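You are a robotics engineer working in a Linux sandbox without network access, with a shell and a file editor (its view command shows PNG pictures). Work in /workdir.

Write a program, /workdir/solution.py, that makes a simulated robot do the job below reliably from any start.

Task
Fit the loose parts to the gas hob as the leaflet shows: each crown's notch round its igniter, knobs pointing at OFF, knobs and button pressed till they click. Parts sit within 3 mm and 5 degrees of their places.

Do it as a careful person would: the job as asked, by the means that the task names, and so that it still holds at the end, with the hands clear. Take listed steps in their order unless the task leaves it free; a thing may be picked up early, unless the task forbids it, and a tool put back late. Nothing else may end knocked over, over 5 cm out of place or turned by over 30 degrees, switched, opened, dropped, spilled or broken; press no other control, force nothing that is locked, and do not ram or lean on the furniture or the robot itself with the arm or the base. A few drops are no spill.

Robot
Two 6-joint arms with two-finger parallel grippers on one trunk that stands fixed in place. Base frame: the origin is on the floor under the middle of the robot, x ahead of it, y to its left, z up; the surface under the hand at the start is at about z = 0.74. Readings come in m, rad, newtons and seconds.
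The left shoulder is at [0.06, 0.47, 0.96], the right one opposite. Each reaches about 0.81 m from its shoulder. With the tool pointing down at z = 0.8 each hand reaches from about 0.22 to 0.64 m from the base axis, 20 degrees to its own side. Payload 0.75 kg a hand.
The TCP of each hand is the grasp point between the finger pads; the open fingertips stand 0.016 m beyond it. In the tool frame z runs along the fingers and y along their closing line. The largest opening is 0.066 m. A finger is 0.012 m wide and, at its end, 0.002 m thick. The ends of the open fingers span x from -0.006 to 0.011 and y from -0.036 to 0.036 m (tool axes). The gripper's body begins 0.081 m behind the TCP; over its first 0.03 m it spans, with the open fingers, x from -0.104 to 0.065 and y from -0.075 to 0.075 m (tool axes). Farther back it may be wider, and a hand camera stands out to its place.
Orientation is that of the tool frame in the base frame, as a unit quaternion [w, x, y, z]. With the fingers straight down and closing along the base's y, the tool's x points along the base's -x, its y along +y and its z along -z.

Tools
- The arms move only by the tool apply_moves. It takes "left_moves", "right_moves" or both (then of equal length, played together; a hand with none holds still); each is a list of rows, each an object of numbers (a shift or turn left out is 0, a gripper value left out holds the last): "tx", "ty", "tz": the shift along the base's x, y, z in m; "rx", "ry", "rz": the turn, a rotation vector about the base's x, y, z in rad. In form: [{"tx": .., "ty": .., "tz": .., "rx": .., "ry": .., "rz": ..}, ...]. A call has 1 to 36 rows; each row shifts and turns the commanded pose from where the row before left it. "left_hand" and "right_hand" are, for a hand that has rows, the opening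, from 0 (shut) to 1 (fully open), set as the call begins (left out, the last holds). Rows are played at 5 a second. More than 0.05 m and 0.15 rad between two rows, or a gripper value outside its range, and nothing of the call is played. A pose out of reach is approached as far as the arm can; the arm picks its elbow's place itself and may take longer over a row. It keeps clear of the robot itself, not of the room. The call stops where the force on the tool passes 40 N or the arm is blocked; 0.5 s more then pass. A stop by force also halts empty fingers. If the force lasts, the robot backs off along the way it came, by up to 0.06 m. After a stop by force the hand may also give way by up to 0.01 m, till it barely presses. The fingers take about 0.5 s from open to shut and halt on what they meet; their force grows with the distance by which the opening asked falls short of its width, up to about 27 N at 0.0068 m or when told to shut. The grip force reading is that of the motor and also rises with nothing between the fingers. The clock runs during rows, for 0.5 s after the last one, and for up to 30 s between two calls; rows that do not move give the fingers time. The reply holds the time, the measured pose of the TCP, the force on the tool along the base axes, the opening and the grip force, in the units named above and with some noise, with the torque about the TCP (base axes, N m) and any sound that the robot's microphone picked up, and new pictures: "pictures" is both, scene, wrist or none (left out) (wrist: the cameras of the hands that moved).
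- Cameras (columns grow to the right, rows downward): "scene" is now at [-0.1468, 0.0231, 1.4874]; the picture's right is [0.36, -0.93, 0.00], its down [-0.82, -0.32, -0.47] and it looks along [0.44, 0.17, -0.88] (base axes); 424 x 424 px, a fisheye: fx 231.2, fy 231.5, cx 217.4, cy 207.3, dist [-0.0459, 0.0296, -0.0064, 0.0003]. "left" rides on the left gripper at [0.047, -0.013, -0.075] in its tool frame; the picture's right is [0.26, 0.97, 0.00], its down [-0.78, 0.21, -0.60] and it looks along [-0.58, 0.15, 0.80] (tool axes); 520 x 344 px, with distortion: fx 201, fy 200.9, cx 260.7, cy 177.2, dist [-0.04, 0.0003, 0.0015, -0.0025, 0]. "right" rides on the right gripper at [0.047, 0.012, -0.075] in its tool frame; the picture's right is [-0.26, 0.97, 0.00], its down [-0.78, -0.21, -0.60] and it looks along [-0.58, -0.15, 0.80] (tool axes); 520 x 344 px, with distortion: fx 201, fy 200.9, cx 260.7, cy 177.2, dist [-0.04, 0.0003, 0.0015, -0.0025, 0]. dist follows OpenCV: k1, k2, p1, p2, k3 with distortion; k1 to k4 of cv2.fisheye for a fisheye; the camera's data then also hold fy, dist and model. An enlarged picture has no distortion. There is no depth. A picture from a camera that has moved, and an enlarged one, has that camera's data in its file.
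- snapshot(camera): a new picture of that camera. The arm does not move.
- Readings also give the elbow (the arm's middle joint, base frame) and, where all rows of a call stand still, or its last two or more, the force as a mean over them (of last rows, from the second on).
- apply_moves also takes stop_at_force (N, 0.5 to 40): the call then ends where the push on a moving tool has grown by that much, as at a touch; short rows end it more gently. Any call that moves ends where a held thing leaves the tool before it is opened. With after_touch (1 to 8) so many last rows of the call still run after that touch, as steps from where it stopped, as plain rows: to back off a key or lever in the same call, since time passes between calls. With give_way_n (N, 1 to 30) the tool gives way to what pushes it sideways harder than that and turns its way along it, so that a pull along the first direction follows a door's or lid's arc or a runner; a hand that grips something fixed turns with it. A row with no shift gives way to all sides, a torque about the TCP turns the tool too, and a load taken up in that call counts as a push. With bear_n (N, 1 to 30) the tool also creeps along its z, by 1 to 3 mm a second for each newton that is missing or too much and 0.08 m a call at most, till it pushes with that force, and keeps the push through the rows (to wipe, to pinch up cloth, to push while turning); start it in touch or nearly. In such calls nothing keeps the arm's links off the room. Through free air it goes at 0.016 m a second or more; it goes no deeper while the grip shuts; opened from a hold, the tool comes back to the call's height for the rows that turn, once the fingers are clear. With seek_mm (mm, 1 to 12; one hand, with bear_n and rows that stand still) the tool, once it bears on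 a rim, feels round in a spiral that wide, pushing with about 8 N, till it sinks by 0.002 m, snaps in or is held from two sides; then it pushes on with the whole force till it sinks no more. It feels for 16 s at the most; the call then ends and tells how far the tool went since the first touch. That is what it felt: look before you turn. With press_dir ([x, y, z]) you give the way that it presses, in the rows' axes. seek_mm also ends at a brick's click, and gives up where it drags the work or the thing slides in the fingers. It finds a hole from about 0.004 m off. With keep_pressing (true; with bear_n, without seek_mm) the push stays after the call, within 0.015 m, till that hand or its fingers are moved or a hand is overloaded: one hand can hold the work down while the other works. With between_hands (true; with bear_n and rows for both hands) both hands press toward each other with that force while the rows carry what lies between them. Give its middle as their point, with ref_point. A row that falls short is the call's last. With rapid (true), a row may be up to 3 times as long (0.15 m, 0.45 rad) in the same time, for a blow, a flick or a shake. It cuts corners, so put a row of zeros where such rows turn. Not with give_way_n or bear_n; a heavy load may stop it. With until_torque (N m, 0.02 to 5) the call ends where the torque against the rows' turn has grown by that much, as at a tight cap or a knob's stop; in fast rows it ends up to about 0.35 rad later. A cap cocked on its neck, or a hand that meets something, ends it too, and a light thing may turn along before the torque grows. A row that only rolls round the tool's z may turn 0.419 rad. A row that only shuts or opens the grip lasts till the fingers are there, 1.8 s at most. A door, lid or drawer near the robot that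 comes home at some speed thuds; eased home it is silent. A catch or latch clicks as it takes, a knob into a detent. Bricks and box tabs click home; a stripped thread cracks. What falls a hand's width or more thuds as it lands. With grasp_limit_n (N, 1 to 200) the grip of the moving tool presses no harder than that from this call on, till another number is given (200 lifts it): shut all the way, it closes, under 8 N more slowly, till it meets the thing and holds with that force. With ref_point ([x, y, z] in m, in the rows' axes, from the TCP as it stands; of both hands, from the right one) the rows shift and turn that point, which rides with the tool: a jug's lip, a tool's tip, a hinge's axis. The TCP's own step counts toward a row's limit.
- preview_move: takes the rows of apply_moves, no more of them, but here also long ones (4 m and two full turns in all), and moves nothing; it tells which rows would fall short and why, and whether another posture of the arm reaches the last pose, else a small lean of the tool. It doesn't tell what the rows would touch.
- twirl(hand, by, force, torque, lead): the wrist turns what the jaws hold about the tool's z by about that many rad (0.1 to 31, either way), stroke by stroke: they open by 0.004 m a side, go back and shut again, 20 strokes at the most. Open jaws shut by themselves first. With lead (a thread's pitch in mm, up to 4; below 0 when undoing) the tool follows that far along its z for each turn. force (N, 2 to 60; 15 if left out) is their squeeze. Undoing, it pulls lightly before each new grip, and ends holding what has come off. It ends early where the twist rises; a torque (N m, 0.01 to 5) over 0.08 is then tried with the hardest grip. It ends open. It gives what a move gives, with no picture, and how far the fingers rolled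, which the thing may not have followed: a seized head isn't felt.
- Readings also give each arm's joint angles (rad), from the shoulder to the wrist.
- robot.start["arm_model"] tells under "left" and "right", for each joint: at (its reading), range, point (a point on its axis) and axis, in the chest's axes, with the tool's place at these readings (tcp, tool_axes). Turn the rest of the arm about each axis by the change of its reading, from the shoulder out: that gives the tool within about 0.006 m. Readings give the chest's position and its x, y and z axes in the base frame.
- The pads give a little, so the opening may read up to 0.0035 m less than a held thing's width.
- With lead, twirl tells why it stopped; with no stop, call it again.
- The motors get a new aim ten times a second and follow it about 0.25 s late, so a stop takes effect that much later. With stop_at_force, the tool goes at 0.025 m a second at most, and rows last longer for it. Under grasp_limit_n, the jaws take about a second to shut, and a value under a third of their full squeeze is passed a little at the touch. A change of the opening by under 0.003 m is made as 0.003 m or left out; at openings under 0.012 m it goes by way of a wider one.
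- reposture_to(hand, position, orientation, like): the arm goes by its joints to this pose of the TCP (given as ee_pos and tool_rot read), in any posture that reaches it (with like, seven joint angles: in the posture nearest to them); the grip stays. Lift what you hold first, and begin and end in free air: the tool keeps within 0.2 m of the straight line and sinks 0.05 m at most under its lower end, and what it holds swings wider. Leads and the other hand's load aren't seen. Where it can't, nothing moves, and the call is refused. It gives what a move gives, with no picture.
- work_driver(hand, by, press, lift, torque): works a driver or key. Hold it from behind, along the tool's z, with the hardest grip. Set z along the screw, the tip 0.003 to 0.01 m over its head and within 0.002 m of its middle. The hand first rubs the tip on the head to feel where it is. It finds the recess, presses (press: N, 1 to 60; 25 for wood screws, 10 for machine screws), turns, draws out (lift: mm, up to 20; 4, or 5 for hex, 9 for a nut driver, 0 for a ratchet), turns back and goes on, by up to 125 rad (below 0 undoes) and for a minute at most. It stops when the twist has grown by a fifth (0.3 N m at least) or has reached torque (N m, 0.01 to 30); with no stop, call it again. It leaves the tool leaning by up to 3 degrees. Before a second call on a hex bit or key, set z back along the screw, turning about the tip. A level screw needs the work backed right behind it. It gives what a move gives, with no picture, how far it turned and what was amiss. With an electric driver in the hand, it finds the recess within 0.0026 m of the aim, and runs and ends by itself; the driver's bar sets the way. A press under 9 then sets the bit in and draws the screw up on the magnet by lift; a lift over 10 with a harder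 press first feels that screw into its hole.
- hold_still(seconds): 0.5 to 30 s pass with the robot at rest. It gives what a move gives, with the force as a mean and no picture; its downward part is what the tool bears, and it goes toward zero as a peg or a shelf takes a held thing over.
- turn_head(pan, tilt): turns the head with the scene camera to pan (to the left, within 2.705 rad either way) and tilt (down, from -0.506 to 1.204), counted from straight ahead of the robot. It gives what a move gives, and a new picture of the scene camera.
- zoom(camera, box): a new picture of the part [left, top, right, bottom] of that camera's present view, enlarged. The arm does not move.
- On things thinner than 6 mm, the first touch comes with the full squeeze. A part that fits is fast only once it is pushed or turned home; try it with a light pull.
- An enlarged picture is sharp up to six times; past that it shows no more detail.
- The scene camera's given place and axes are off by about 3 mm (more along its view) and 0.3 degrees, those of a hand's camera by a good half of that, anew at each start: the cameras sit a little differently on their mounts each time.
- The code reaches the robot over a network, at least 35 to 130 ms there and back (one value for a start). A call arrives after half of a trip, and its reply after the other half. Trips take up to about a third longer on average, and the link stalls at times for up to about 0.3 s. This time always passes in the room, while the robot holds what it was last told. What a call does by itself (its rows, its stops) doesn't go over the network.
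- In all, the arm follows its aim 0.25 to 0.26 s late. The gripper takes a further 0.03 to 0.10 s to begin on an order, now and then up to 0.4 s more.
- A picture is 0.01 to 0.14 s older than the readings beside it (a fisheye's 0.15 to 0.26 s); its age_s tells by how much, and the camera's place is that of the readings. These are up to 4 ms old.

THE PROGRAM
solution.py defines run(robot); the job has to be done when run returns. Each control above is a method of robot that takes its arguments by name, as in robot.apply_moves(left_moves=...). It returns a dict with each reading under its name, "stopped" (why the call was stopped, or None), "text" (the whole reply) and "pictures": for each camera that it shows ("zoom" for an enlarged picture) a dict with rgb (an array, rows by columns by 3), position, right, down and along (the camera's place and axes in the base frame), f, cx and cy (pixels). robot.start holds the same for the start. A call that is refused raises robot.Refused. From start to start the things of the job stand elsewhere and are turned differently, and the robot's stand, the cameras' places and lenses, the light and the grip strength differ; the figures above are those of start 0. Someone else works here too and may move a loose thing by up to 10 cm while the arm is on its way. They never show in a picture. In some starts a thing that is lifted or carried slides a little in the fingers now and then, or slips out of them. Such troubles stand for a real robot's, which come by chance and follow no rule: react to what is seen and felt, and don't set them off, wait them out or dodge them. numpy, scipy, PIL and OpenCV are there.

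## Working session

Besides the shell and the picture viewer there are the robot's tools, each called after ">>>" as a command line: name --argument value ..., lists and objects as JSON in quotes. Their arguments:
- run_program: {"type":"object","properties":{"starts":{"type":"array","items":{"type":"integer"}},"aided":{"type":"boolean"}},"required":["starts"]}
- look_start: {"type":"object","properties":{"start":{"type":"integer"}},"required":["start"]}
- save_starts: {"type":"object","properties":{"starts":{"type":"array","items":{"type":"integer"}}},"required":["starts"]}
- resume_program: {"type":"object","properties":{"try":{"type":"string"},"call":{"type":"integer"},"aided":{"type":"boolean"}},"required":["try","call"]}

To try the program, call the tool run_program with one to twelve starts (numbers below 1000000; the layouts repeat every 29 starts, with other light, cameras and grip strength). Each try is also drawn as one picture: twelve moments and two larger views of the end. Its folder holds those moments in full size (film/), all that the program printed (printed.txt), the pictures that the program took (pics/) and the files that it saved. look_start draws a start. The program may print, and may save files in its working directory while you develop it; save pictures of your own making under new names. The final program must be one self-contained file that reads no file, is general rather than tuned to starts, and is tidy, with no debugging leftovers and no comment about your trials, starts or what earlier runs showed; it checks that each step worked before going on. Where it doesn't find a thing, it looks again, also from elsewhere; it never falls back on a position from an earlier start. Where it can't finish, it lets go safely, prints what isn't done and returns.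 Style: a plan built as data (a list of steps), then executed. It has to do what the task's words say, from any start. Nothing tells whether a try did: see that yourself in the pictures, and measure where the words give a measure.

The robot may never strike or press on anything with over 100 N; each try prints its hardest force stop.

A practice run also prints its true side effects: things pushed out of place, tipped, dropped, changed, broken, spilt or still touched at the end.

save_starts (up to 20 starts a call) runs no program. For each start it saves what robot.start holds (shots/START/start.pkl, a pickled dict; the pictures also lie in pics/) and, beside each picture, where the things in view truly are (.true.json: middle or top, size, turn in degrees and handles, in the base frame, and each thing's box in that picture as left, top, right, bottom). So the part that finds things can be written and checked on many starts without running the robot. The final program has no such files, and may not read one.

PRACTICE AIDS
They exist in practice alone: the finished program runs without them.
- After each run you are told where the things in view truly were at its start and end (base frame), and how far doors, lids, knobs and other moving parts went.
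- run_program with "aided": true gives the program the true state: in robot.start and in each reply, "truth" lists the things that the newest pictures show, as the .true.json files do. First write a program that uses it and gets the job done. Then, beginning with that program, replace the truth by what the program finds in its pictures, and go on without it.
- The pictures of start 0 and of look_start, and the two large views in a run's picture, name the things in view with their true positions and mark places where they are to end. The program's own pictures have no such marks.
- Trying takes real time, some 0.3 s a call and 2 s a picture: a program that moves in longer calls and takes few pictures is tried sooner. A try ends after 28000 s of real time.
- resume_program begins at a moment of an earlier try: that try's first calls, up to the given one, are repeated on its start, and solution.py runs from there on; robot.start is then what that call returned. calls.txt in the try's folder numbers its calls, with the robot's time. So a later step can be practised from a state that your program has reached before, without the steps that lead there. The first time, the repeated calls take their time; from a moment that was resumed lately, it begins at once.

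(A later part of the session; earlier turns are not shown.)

```bash
cd /workdir; cat src/b_picture.py src/c_edges.py; cat dev/vf.py | head -70
```

```text
# --------------------------------------------------------------- pictures

class Picture:
    """A picture with its lens and the place of its camera as reported."""

    def __init__(self, data):
        self.rgb = np.asarray(data["rgb"])
        self.size = np.array(self.rgb.shape[1::-1])
        self.focal = np.array([data["f"], data.get("fy", data["f"])])
        self.centre = np.array([data["cx"], data["cy"]])
        self.lens = data.get("model")
        self.dist = np.asarray(data.get("dist", ()), float)
        u, _, v = np.linalg.svd(np.c_[data["right"], data["down"], data["along"]])
        self.camera = pose(data["position"], u @ v)
        self.hidden = np.zeros(self.rgb.shape[:2], bool)
        self._blurred = {}

    def pixels(self, points):
        """Where points, given in the camera's frame, show; those far to the side stay just out of the picture."""
        widest = 20 if self.lens == "fisheye" else 2.4
        flat = points[..., :2] / np.maximum(points[..., 2:], norm(points[..., :2])[..., None] / widest + 1e-6)
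        r2 = np.sum(flat ** 2, axis=-1, keepdims=True)
        if self.lens == "fisheye":
            radius = np.sqrt(r2) + 1e-12
            angle = np.arctan(radius)
            flat = flat * angle / radius * np.polyval([*self.dist[::-1], 1], angle ** 2)
        elif self.lens:
            k1, k2, p1, p2, k3 = self.dist
            flat = (flat * np.polyval([k3, k2, k1, 1], r2) + r2 * [p2, p1]
                    + 2 * flat * (flat @ [p2, p1])[..., None])
        return self.centre + self.focal * flat

    def shows(self, pixels, margin=2):
        inside = np.all((pixels >= margin) & (pixels <= self.size - 1 - margin), axis=-1)
        column, row = np.moveaxis(np.clip(np.rint(pixels), 0, self.size - 1).astype(int), -1, 0)
        return inside & ~self.hidden[row, column]

    def locate(self, points):
        """Where points of the room show."""
        return self.pixels(carry(inverse(self.camera), points))

    def expect(self, place, doubt):
        """A place of the room and the doubt about it, in the camera's frame."""
        axes = both_axes(self.camera[:3, :3].T)
        return inverse(self.camera) @ place, axes @ doubt @ axes.T

    def frame(self, points, margin):
        """The box of the picture that holds these points of the room, or None."""
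        pixels = self.locate(points)
        low = np.maximum(pixels.min(axis=0) - margin, 0)
        high = np.minimum(pixels.max(axis=0) + margin, self.size)
        return [int(v) for v in (*low, *high)] if np.all(high - low > 20) else None

    def cover(self, blocks, place):
        """Marks as hidden the convex blocks that stand at this place in the camera's frame."""
        mask = np.zeros(self.hidden.shape, np.uint8)
        for block in blocks:
            pixels = np.clip(self.pixels(carry(place, block)), -5000, 5000)
            cv2.fillConvexPoly(mask, cv2.convexHull(np.int32(np.rint(pixels))), 1)
        width = 2 * int(1.5 + self.focal[0] / 200) + 1
        self.hidden = self.hidden | (cv2.dilate(mask, np.ones((width, width), np.uint8)) > 0)

    def blurred(self, sigma):
        """Log brightness and two colour differences, smoothed."""
        if sigma not in self._blurred:
            light = np.log(cv2.GaussianBlur(self.rgb.astype(np.float32), (0, 0), sigma) + 25)
            mix = np.float32([[0.3, 0.5, 0.2], [0.7, 0, -0.7], [0.4, -0.8, 0.4]])
            self._blurred[sigma] = light @ mix.T
        return self._blurred[sigma]

    def sample(self, pixels, sigma=0.8):
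        """blurred() at a two-dimensional array of pixels."""
        where = np.float32(pixels)
        return cv2.remap(self.blurred(sigma), where[..., 0], where[..., 1],
                         cv2.INTER_LINEAR, borderMode=cv2.BORDER_REPLICATE)


# ------------------------------------------------------------ edge models

DARK, LIGHT, ANY = 1, -1, 0
NEAR, FAR = (1, 0), (-1, 0)       # the half of a circle that shows


def drum(radius, bottom, top):
    """The corners of a block that holds an upright cylinder."""
    angles = np.arange(16) * np.pi / 8
    return np.array([[radius * np.cos(a), radius * np.sin(a), z] for z in (bottom, top) for a in angles]) * MM


def box(x, y, z, count=2):
    return np.array(list(itertools.product(*(np.linspace(*span, count) for span in (x, y, z))))) * MM


class Shape:
    """Edges that can be seen, and the solids that can hide them.

    Each edge point has a tangent and an outward direction; its shade tells
    whether the inner side is the darker one, the lighter one, or either.
    """

    def __init__(self):
        self.rows = np.zeros((0, 14))
        self.solids = []

    def _add(self, points, tangents, outward, shade, weight, facing):
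        count = len(points)
        columns = [points, tangents, outward, facing, [shade], [weight]]
        block = np.hstack([np.broadcast_to(c, (count, np.shape(c)[-1])) for c in columns])
        self.rows = np.vstack([self.rows, block])

    def circle(self, centre, radius, shade=ANY, weight=1.0, facing=(0, 0), arc=(0, 2 * np.pi), step=3 * MM):
        """A level circle; it shows only where the direction facing (outward, upward) is turned to the camera."""
        count = max(16, int((arc[1] - arc[0]) * radius / step))
        angles = arc[0] + (np.arange(count) + 0.5) * (arc[1] - arc[0]) / count
        outward = np.c_[np.cos(angles), np.sin(angles), 0 * angles]
        facing = facing[0] * outward + facing[1] * UP
        self._add(centre + radius * outward, np.cross(UP, outward), outward, shade, weight, facing)

    def line(self, start, end, outward, shade=ANY, weight=1.0, facing=(0, 0, 0), step=3 * MM):
        start, end = np.asarray(start, float), np.asarray(end, float)
        count = max(3, int(norm(end - start) / step))
        along = (np.arange(count)[:, None] + 0.5) / count
        self._add(start + along * (end - start), unit(end - start), outward, shade, weight, facing)

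    def ring(self, centre, height, outer, inner=0.0, outer_top=None):
        """A solid of revolution that stands on centre."""
        self.solids.append(np.r_[centre, height, outer, outer if outer_top is None else outer_top, inner])

    def include(self, other, place, edges=True):
        """Adds another shape that stands upright at this place."""
        if edges:
            rows = other.rows.copy()
            rows[:, :3] = carry(place, rows[:, :3])
            for k in (3, 6, 9):
                rows[:, k:k + 3] = rows[:, k:k + 3] @ place[:3, :3].T
            self.rows = np.vstack([self.rows, rows])
        self.solids += [np.r_[carry(place, s[:3]), s[3:]] for s in other.solids]

    def hides(self, points, eye, margin=-0.3 * MM):
        """Which points lie behind a solid, seen from the eye."""
        hidden = np.zeros(len(points), bool)
        rays = eye - points
        rise = np.where(np.abs(rays[:, 2]) < 1e-6, 1e-6, rays[:, 2])
        for x, y, z, height, outer, outer_top, inner in self.solids:
            level = np.linspace(-margin, height + margin, 7)[:, None]
            share = (z + level - points[:, 2]) / rise
            radius = norm(points[:, :2] + share[..., None] * rays[:, :2] - [x, y])
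            limit = outer + (outer_top - outer) * level / height + margin
            inside = (radius < limit) & (radius > (inner - margin if inner else -1))
            hidden |= np.any(inside & (share > 0) & (share < 1), axis=0)
        return hidden

    def seen_from(self, eye):
        rows = self.rows
        rows = rows[np.sum(rows[:, 9:12] * (eye - rows[:, :3]), axis=1) >= 0]
        return rows[~self.hides(rows[:, :3], eye)]


@dataclass
class Fit:
    """A shape's pose in a camera's frame, and how well the picture bears it out."""
    place: np.ndarray
    covariance: np.ndarray
    matched: float
    count: float


def project_edges(picture, rows, place):
    """Pixels and outward picture normals of the edge points."""
    points = carry(place, rows[:, :3])
    pixels = picture.pixels(points)
    tangents = picture.pixels(points + 1e-4 * rows[:, 3:6] @ place[:3, :3].T) - pixels
    outward = picture.pixels(points + 1e-4 * rows[:, 6:9] @ place[:3, :3].T) - pixels
    normals = unit(np.c_[tangents[:, 1], -tangents[:, 0]])
    normals *= np.where(np.sum(normals * outward, axis=1) < 0, -1, 1)[:, None]
    return points, pixels, normals


def visible_edges(picture, shape, place):
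    rows = shape.seen_from(inverse(place)[:3, 3])
    points = carry(place, rows[:, :3])
    return rows[(points[:, 2] > 0.02) & picture.shows(picture.pixels(points))]


def contrast(change, shade):
    """How much a change of colour across an edge looks like that edge."""
    whole = norm(change)
    return np.where(shade == ANY, whole, np.where(change[..., 0] * shade > 0, whole, 0))


def find_edges(picture, pixels, normals, shade, reach):
    """The offset along each normal of the best edge within reach, and its strength."""
    sigma = 0.8 if reach < 5 else 1.3
    step = 0.5 if reach < 5 else 1.0
    offsets = np.arange(-np.ceil(reach / step) - 2, np.ceil(reach / step) + 3) * step
    tangents = np.c_[-normals[:, 1], normals[:, 0]]
    across = pixels[:, None] + offsets[:, None] * normals[:, None]
    profile = sum(picture.sample(across + k * tangents[:, None], sigma) for k in (-1.5, 0, 1.5)) / 3
    strength = contrast((profile[:, 2:] - profile[:, :-2]) * sigma / step, shade[:, None])
    left, middle, right = strength[:, :-2], strength[:, 1:-1], strength[:, 2:]
    offsets = offsets[2:-2]
    peaks = (middle >= left) & (middle > right) & picture.shows(across[:, 2:-2], 1)
    merit = np.where(peaks, np.sqrt(middle) * np.exp(-0.5 * (offsets / reach) ** 2), 0)
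    best = np.arange(len(pixels)), np.argmax(merit, axis=1)
    bend = np.minimum(left[best] - 2 * middle[best] + right[best], -1e-9)
    fine = np.clip(0.5 * (left[best] - right[best]) / bend, -0.5, 0.5)
    return offsets[best[1]] + fine * step, np.where(merit[best] > 0, middle[best], 0)


def edge_equations(picture, shape, place, reach):
    """Per edge point: how a twist of the place moves it, its miss, and its weight."""
    rows = visible_edges(picture, shape, place)
    if len(rows) == 0:
        return np.zeros((0, 6)), np.zeros(0), np.zeros(0), np.zeros(0)
    points, pixels, normals = project_edges(picture, rows, place)
    miss, strength = find_edges(picture, pixels, normals, rows[:, 12], reach)
    slope = np.stack([np.sum((picture.pixels(points + 1e-5 * axis) - pixels) * normals, axis=1) / 1e-5
                      for axis in np.eye(3)], axis=1)
    jacobian = np.c_[slope, np.cross(points - place[:3, 3], slope)]
    return jacobian, miss, np.clip((strength - 0.015) / 0.05, 0, 1) * rows[:, 13], rows[:, 13]


def refine(pictures, shape, place, expected, covariance, reaches):
    """Pulls the shape onto the edges of pictures that one camera took from one place."""
    stiffness = np.linalg.inv(covariance)
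    for reach in reaches:
        parts = [edge_equations(picture, shape, place, reach) for picture in pictures]
        jacobian, miss, weight, worth = (np.concatenate(p) for p in zip(*parts))
        offset, twist = gap(expected, place), np.zeros(6)
        for scale in (reach / 2, reach / 3, reach / 4):
            trust = weight / (1 + ((miss - jacobian @ twist) / scale) ** 2) ** 2 / (3 * scale) ** 2
            information = stiffness + jacobian.T @ (trust[:, None] * jacobian)
            twist = np.linalg.solve(information, jacobian.T @ (trust * miss) - stiffness @ offset)
        place = nudged(place, twist)
    count = np.sum(weight * np.exp(-0.5 * ((miss - jacobian @ twist) / 0.8) ** 2))
    return Fit(place, np.linalg.inv(information), count / max(worth.sum(), 1e-9), count)


def promising_places(picture, shape, expected, covariance, keep, tries=1500):
    """The best of many places drawn round the expected one, judged on blurred edges."""
    rows = visible_edges(picture, shape, expected)
    if len(rows) < 8:
        return []
    rows = rows[np.linspace(0, len(rows) - 1, min(len(rows), 200)).astype(int)]
    points, _, normals = project_edges(picture, rows, expected)
    arms = points - expected[:3, 3]
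    draws = np.random.default_rng(0).standard_normal((tries, 6)) * 1.2
    twists = draws @ np.linalg.cholesky(covariance).T
    turns = Rotation.from_rotvec(twists[:, 3:]).as_matrix()
    pixels = picture.pixels(arms @ turns.transpose(0, 2, 1) + expected[:3, 3] + twists[:, None, :3])
    width = float(np.clip(np.rint(np.median(np.std(pixels, axis=0)) / 6), 1, 4))
    change = (picture.sample(pixels + width * normals, width)
              - picture.sample(pixels - width * normals, width))
    merit = np.tanh(contrast(change, rows[:, 12]) / 0.2) * picture.shows(pixels) @ rows[:, 13]
    chosen = []
    for k in np.argsort(-merit)[:100]:
        if all(np.mean(norm(pixels[k] - pixels[j])) > 3 * width for j in chosen):
            chosen.append(k)
    return [nudged(expected, twists[k]) for k in chosen[:keep]]


def merit_of(fit, expected, covariance):
    offset = gap(expected, fit.place)
    return fit.count - 0.5 * offset @ np.linalg.solve(covariance, offset)


def fit_shape(pictures, shape, expected, covariance, keep=4, start=None):
    """The best fit near the expected place; the search is made in the first picture."""
    def best(starts, reaches):
        fits = [refine(pictures[:1], shape, s, expected, covariance, reaches) for s in starts]
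        return max(fits, key=lambda fit: merit_of(fit, expected, covariance)).place

    starts = [expected if start is None else start]
    starts += promising_places(pictures[0], shape, expected, covariance, keep) if keep else []
    place = best(starts, (10, 7, 5, 3, 2))
    # A chamfer has two edges side by side, so the right ones may lie a little nearer or farther.
    place = best([shifted(place, place[:3, 3] * share) for share in (0, -0.04, -0.02, 0.02, 0.04)], (3, 2, 2))
    return refine(pictures, shape, place, expected, covariance, (4, 3, 2, 2, 1.5, 1.5))


def search(picture, shape, level, floor, reach, yaws, cell):
    """Places round the origin of a floor where the shape's edges at this level show: (score, place), best first."""
    rows = shape.rows[np.abs(shape.rows[:, 2] - level) < 5 * MM]
    extent = int(norm(rows[:, :2]).max() / cell) + 2
    steps = np.arange(-int(reach / cell) - extent, int(reach / cell) + extent + 1) * cell
    plane = carry(floor, np.stack(np.broadcast_arrays(steps[:, None], steps, level), axis=-1))
    pixels = picture.locate(plane)
    footprint = np.median(norm(np.diff(pixels, axis=0)))
    view = picture.sample(pixels, max(0.8, round(0.5 * footprint)))
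    along_x, along_y = np.gradient(cv2.GaussianBlur(view, (0, 0), 0.7), axis=(0, 1))
    slope = (along_x + 1j * along_y) ** 2
    direction = slope.sum(axis=2) / (np.abs(slope).sum(axis=2) + 0.025 ** 2)
    direction *= picture.shows(pixels) & ((plane - picture.camera[:3, 3]) @ picture.camera[:3, 2] > 0.02)
    scores = []
    for yaw in yaws:
        spots = (rows[:, 0] + 1j * rows[:, 1]) * np.exp(1j * yaw) / cell + extent * (1 + 1j)
        normals = (rows[:, 4] - 1j * rows[:, 3]) * np.exp(1j * yaw)
        kernel = np.zeros((2 * extent + 1,) * 2, complex)
        np.add.at(kernel, (np.rint(spots.real).astype(int), np.rint(spots.imag).astype(int)),
                  rows[:, 13] * normals ** 2 / rows[:, 13].sum())
        score = sum(cv2.filter2D(np.float32(part(direction)), -1, np.float32(part(kernel)))
                    for part in (np.real, np.imag))
        scores.append(score[extent:-extent, extent:-extent])
    best, which = np.max(scores, axis=0), np.argmax(scores, axis=0)
    peaks = np.argwhere((best == ndimage.maximum_filter(best, 9)) & (best > 0.1))
    found = [(best[i, j], floor @ pose([steps[i + extent], steps[j + extent], 0], about_z(yaws[which[i, j]])))
             for i, j in peaks]
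    return sorted(found, key=lambda item: -item[0])


"""vf.py run call[:k] ... -> view/a.png with the fits drawn (green fit, red expected)"""
exec(open('/workdir/dev/lib.py').read())
def records(run):
    f=open(f'/workdir/runs/{run}/fits.pkl','rb'); L=[]
    while True:
        try: L.append(pickle.load(f))
        except Exception: return L
import functools
@functools.cache
def files_of(run):
    calls=[l.split() for l in open(f'/workdir/runs/{run}/calls.txt')]
    N=[int(c[0]) for c in calls if c[3] in('zoom','snapshot','turn_head')]
    F=sorted((f for f in glob.glob(f'/workdir/runs/{run}/pics/*.png') if not os.path.basename(f).startswith('000')),key=lambda f:int(os.path.basename(f).split('_')[0]))
    return dict(zip(N,F))
def picture_of(run,d):
    p=Picture.__new__(Picture); p.__dict__.update(d); p._blurred={}
    p.rgb=cv2.imread(files_of(run)[d["number"]])[:,:,::-1].copy()
    p.hidden=np.unpackbits(d['hidden'])[:p.rgb.shape[0]*p.rgb.shape[1]].reshape(p.rgb.shape[:2])>0
    return p
def shape_of(r):
    if r['shape']=='hob': return HOB_SHAPE
    if r['shape']=='other':
        s=Shape(); s.rows=r['rows']; s.solids=r['solids']; return s
    return [k for k in KINDS + [t for k in KINDS for t in k.toppled] if k.name + ('' if k.proper is k else ' ' + type(k).__name__)==r['shape']][0].shape
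if __name__=='__main__':
    args=sys.argv[1:]; scale=1; cols=3; L=[]; run=None; raw=False
    for a in args:
        if a[0]=='x': scale=float(a[1:]); continue
        if a[0]=='c': cols=int(a[1:]); continue
        if a=='raw': raw=not raw; continue
        if 'start' in a: run=a; R=records(run); continue
        n,_,k=a.partition(':'); M=[r for r in R if r['pics'][0]['number']==int(n)]
        if not M:
            L.append(cv2.resize(cv2.imread(files_of(run)[int(n)]),None,fx=scale,fy=scale)); continue
        items=[M[int(k)]] if k else M
        p=picture_of(run,items[0]['pics'][0])
        L.append(draw(p,[] if raw else [(shape_of(r),r['place'],(0,255,0)) for r in items],scale,'%s %s m%.2f %s'%(n,items[-1]['shape'],items[-1]['matched'],items[-1]['note'])))
    grid(L,min(cols,len(L)))
```

```bash
cd /workdir; grep -h -E "TROUBLE" runs/024_start*/log.txt | cut -c1-330 | awk '{$1="";print}' | sort | uniq -c | sort -rn | head; cat src/e_arm.py; sed -n 1,130p src/a_head.py | grep -n -E "TILTS|DOWN|def " 
```

```text
     17  TROUBLE reposture_to was refused: it found no way there; nothing moved
      9  TROUBLE the medium crown isn't where it was
      8  TROUBLE the fingers missed the toppled small cap
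      4  TROUBLE the small cap isn't where it was
      2  TROUBLE the toppled medium crown isn't where it was
      2  TROUBLE the toppled medium cap isn't where it was
      2  TROUBLE the medium cap isn't where it was
      1  TROUBLE the small crown isn't where it was
      1  TROUBLE the small cap lies otherwise than planned for
      1  TROUBLE the fingers missed the small cap
# ------------------------------------------------------------- kinematics

TURNING = [0, 1, 3, 4, 5, 6]


class Kinematics:
    """A six-joint arm with a spherical wrist, from the robot's own description."""

    def __init__(self, model, chest):
        self.limits = np.array(model["range"])[TURNING]
        self.axes = unit(np.array(model["axis"], float)[TURNING])
        self.points = np.array(model["point"])[TURNING] + chest
        self.tool = pose(np.array(model["tcp"]) + chest,
                         Rotation.from_matrix(np.array(model["tool_axes"]).T).as_matrix())
        self.tool, self.axes, self.points = self._chain(-np.array(model["at"])[TURNING])
        self.signs = np.sign(self.axes.sum(axis=1))
        self.shoulder = self.points[1]
        self.upper = (self.points[2] - self.shoulder)[[0, 2]]
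        self.forearm = self.points[4, 2] - self.points[2, 2]
        self.hand = self.tool[2, 3] - self.points[4, 2]

    def _chain(self, joints):
        frame, axes, points = np.eye(4), [], []
        for axis, point, rotation in zip(self.axes, self.points, turn(self.axes * joints[:, None])):
            axes.append(frame[:3, :3] @ axis)
            points.append(carry(frame, point))
            frame = frame @ pose(point - rotation @ point, rotation)
        return frame @ self.tool, np.array(axes), np.array(points)

    def forward(self, joints):
        """The tool's pose and its Jacobian."""
        tool, axes, points = self._chain(joints)
        return tool, np.c_[np.cross(axes, tool[:3, 3] - points), axes].T

    def solve(self, tools):
        """Elbow-up joints for tool poses, and how much reach is left (below 0: too far)."""
        rotations = tools[..., :3, :3] @ self.tool[:3, :3].T
        wrist = tools[..., :3, 3] - self.hand * rotations[..., 2] - self.shoulder
        waist = np.arctan2(wrist[..., 1], wrist[..., 0])
        upper, span = norm(self.upper), norm(wrist)
        cosine = (span ** 2 - upper ** 2 - self.forearm ** 2) / (2 * upper * self.forearm)
        bend = np.arccos(np.clip(cosine, -1, 1))
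        slope = (np.arctan2(norm(wrist[..., :2]), wrist[..., 2])
                 - np.arctan2(self.forearm * np.sin(bend), upper + self.forearm * np.cos(bend)))
        offset = np.arctan2(*self.upper)
        forearm = Rotation.from_euler("ZY", np.stack([waist, slope + bend], axis=-1)).as_matrix()
        m = np.swapaxes(forearm, -1, -2) @ rotations
        joints = np.stack([waist, slope - offset, bend + offset,
                           np.arctan2(m[..., 1, 2], m[..., 0, 2]),
                           np.arccos(np.clip(m[..., 2, 2], -1, 1)),
                           np.arctan2(m[..., 2, 1], -m[..., 2, 0])], axis=-1)
        return joints * self.signs, upper + self.forearm - span


29:def turn(vector):
33:def turn_of(matrix):
37:def about_x(angle):
41:def about_y(angle):
45:def about_z(angle):
49:def mm(*values):
53:def pose(position=(0, 0, 0), rotation=np.eye(3)):
60:def inverse(a):
64:def carry(a, points):
69:def shifted(a, shift):
73:def turned(a, angle):
78:def nudged(a, twist):
83:def gap(a, b):
88:def wrap(angle, period=2 * np.pi):
92:def heading(a):
96:def upright(a, height):
100:def lean(a):
104:def norm(vector):
108:def unit(vector):
112:def both_axes(rotation):
117:def lever(arm):
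124:def spread(shift, tilt, yaw=None, rise=None):
```

```bash
cd /workdir; cat src/d_gripper.py; grep -n -B12 -A3 "reposture_to was refused" runs/024_start*/log.txt | grep -v -E " fit | steer " | head -40 | cut -c1-220
```

```text
# ---------------------------------------------------------------- gripper

WIDEST = 0.066
DOWN = np.diag([-1.0, 1.0, -1.0])
PAD = mm(3.5, 0, 8)       # the point between the finger pads that is put on a part's hold
TIP = mm(3.8, 0, 15.4)    # the middle of the shut fingers' end
TILTS = np.array([-30, -20, -10, 0, 8, 16, 24, 32, 40, 47]) * DEG
# Corners of one finger in the tool frame, with y counted from its tip's inner face.
TIP_FRONT = np.array([8.6, -0.1, 15.4]) * MM
TIP_BACK = np.array([-1.0, -0.1, 15.4]) * MM
TIP_OUTER = np.array([8.6, 2.3, 15.4]) * MM
SPINE = np.array([14.5, 15.0, -14.0]) * MM
HEEL = np.array([-18.6, 4.7, -34.0]) * MM
FINGER_BLOCKS = [
    np.array([TIP_FRONT, TIP_BACK, TIP_OUTER, [-0.001, 0.0023, 0.0154], [0.021, 0.005, -0.044],
              [0.021, 0.028, -0.044], [-0.027, 0.0055, -0.054], [-0.027, 0.028, -0.054]]),
    np.array([[x, y, z] for x, z in [(20, -37), (28, -42), (31, -50), (28, -58), (-27, -54), (-27, -62)]
              for y in (5.5, 29)]) * MM,
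    np.array([[x, y, z] for x in (-22, 22) for y in (3, 31) for z in (-56, -74)]) * MM,
]


def tool_rotation(yaw, tilt=0.0):
    """Fingers down, leaning by tilt toward the direction yaw and closing across it."""
    return about_z(yaw) @ about_y(-tilt) @ DOWN


def on_finger(points, side, opening):
    return (np.asarray(points) + [0, opening / 2, 0]) * [1, side, 1]


def finger_shape(opening):
    shape = Shape()
    for side in (1, -1):
        front, back, outer, spine, heel = on_finger(
            [TIP_FRONT, TIP_BACK, TIP_OUTER, SPINE, HEEL], side, opening)
        shape.line(0.9 * front + 0.1 * back, 0.1 * front + 0.9 * back, [0, -side, 1], DARK, step=MM)
        shape.line(0.95 * outer + 0.05 * spine, spine, [1, 0, 1], DARK, step=1.5 * MM)
        shape.line(0.97 * back + 0.03 * heel, heel, [0, -side, 0], DARK, step=2 * MM)
    return shape


def finger_blocks(opening):
    return [on_finger(block, side, opening) for side in (1, -1) for block in FINGER_BLOCKS]


def hand_points(opening):
    """Points that outline the hand in the tool frame, and the grade of clearance that each needs."""
    finger = []
    for z in (15.4, 11, 6, 0, -7, -15, -24, -34, -45, -57, -68):
        back = 15.4 - z
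        across = (-32, 32) if z < -40 else (-2 - 0.37 * back, 9 + 0.22 * back)
        finger.append(box(across, (0, min(2.3 + 0.43 * back, 30)), (z, z), 4)[::4])
    fingers = [on_finger(np.vstack(finger), side, opening) for side in (1, -1)]
    body = [box((-22, 22), (-75, 0), (-70, -95), 4), box((-22, 22), (0, 75), (-70, -95), 4),
            box((35, 66), (-25, 25), (-69, -91), 4), box((-115, -40), (-24, 24), (-88, -135), 4),
            box((-38, 38), (-38, 38), (-95, -230), 4)]
    points = np.vstack(fingers + body)
    return points, np.digitize(-points[:, 2], mm(5, 40))


runs/024_start1/log.txt-88-  37   MEASURE small crown True True at [-30.3 -345.3 751.5] yaw -178.7 tilt 0.0 TRUE [-30.0 -343.0 751.0] yaw -179 tilt 0 ERR [-0.3 -2.3 0.5] 0.3
runs/024_start1/log.txt-89-  41   settle True [1.9 0.5 1.9 0.2 -0.2 -0.3] F [12. 10. -6.] n 4
runs/024_start1/log.txt-91-  42   MEASURE small crown True True at [-30.5 -344.9 751.5] yaw -178.5 tilt 0.0 TRUE [-30.0 -343.0 751.0] yaw -179 tilt 0 ERR [-0.5 -1.9 0.5] 0.5
runs/024_start1/log.txt-92-  43   settle True [-1.6 -0.0 2.9 0.0 -0.2 0.2] F [2. 1. 3.] n 1
runs/024_start1/log.txt-98-  49  grip 0.0 -> 42.9 [0.6 -0.0 0.4 0.1 -0.3 0.3]
runs/024_start1/log.txt-99-  50  line  [-0.8 -1.3 -1.8 -0.5 0.5 -0.3] F [ 0. -0. -7.] n 1
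runs/024_start1/log.txt:100:  53    TROUBLE reposture_to was refused: it found no way there; nothing moved
runs/024_start1/log.txt-101-  53  STEP front crown
runs/024_start1/log.txt-102-  54   grip 0.0 -> 42.9 [-0.3 0.1 0.1 -0.3 -0.2 0.1]
runs/024_start1/log.txt-103-  54   ACT put_aside
runs/024_start1/log.txt-104-  55    line  [-0.9 -0.5 -0.4 0.1 0.3 0.1] F [ 1. -0. -6.] n 1
runs/024_start1/log.txt:105:  57      TROUBLE reposture_to was refused: it found no way there; nothing moved
runs/024_start1/log.txt-106-  58   grip 0.0 -> 42.9 [-0.0 -0.1 -0.2 -0.1 -0.0 -0.1]
runs/024_start1/log.txt-107-  58   ACT put_aside
runs/024_start1/log.txt-108-  59    line  [-0.1 -0.0 12.0 0.4 -0.6 0.1] F [ 0. -1. -7.] n 1
runs/024_start1/log.txt:109:  61      TROUBLE reposture_to was refused: it found no way there; nothing moved
runs/024_start1/log.txt-110-  62   grip 0.0 -> 42.9 [-0.1 -0.0 -0.2 -0.2 0.2 -0.2]
runs/024_start1/log.txt-111-  62   ACT put_aside
runs/024_start1/log.txt-112-  63    line  [-1.4 -0.1 11.6 0.8 -0.6 0.5] F [ 0. -1. -6.] n 1
runs/024_start1/log.txt:113:  65      TROUBLE reposture_to was refused: it found no way there; nothing moved
runs/024_start1/log.txt-114-  66   grip 0.0 -> 42.9 [-0.4 -0.0 -0.7 -0.2 -0.1 0.1]
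runs/024_start1/log.txt-115-  66   ACT put_aside
runs/024_start1/log.txt-116-  67    line  [-0.1 -0.4 12.7 0.4 -0.7 -0.1] F [ 3.  2. -6.] n 1
runs/024_start1/log.txt:117:  69      TROUBLE reposture_to was refused: it found no way there; nothing moved
runs/024_start1/log.txt-118-  70   grip 0.0 -> 42.9 [-0.2 -0.0 -0.3 -0.2 0.1 -0.1]
runs/024_start1/log.txt-119-  70   ACT put_aside
runs/024_start1/log.txt-120-  71    line  [-0.2 -0.6 10.8 0.6 -0.8 -0.1] F [ 8.  6. -7.] n 1
runs/024_start1/log.txt:121:  73      TROUBLE reposture_to was refused: it found no way there; nothing moved
runs/024_start1/log.txt-122-  74   grip 0.0 -> 42.9 [-0.1 -0.1 -0.1 -0.2 -0.1 0.1]
runs/024_start1/log.txt-123-  74   ACT put_aside
runs/024_start1/log.txt-124-  75    line  [0.2 -0.4 9.2 0.7 -0.3 -0.2] F [ 6.  4. -7.] n 1
runs/024_start1/log.txt:125:  77      TROUBLE reposture_to was refused: it found no way there; nothing moved
runs/024_start1/log.txt-126-  78   grip 0.0 -> 42.9 [-0.1 -0.1 -0.4 -0.2 -0.0 -0.0]
runs/024_start1/log.txt-127-  78   ACT put_aside
runs/024_start1/log.txt-128-  79    line  [0.6 0.0 10.4 0.8 -0.5 -0.1] F [ 9.  7. -7.] n 1
runs/024_start1/log.txt:129:  81      TROUBLE reposture_to was refused: it found no way there; nothing moved
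runs/024_start1/log.txt-130-  82   grip 0.0 -> 42.9 [-0.5 -0.2 -0.4 -0.2 -0.0 -0.0]
runs/024_start1/log.txt-131-  82   ACT put_aside
runs/024_start1/log.txt-132-  83    line  [0.4 -0.1 11.4 0.7 -0.6 -0.2] F [ 7.  6. -7.] n 1
runs/024_start1/log.txt:133:  85      TROUBLE reposture_to was refused: it found no way there; nothing moved
```

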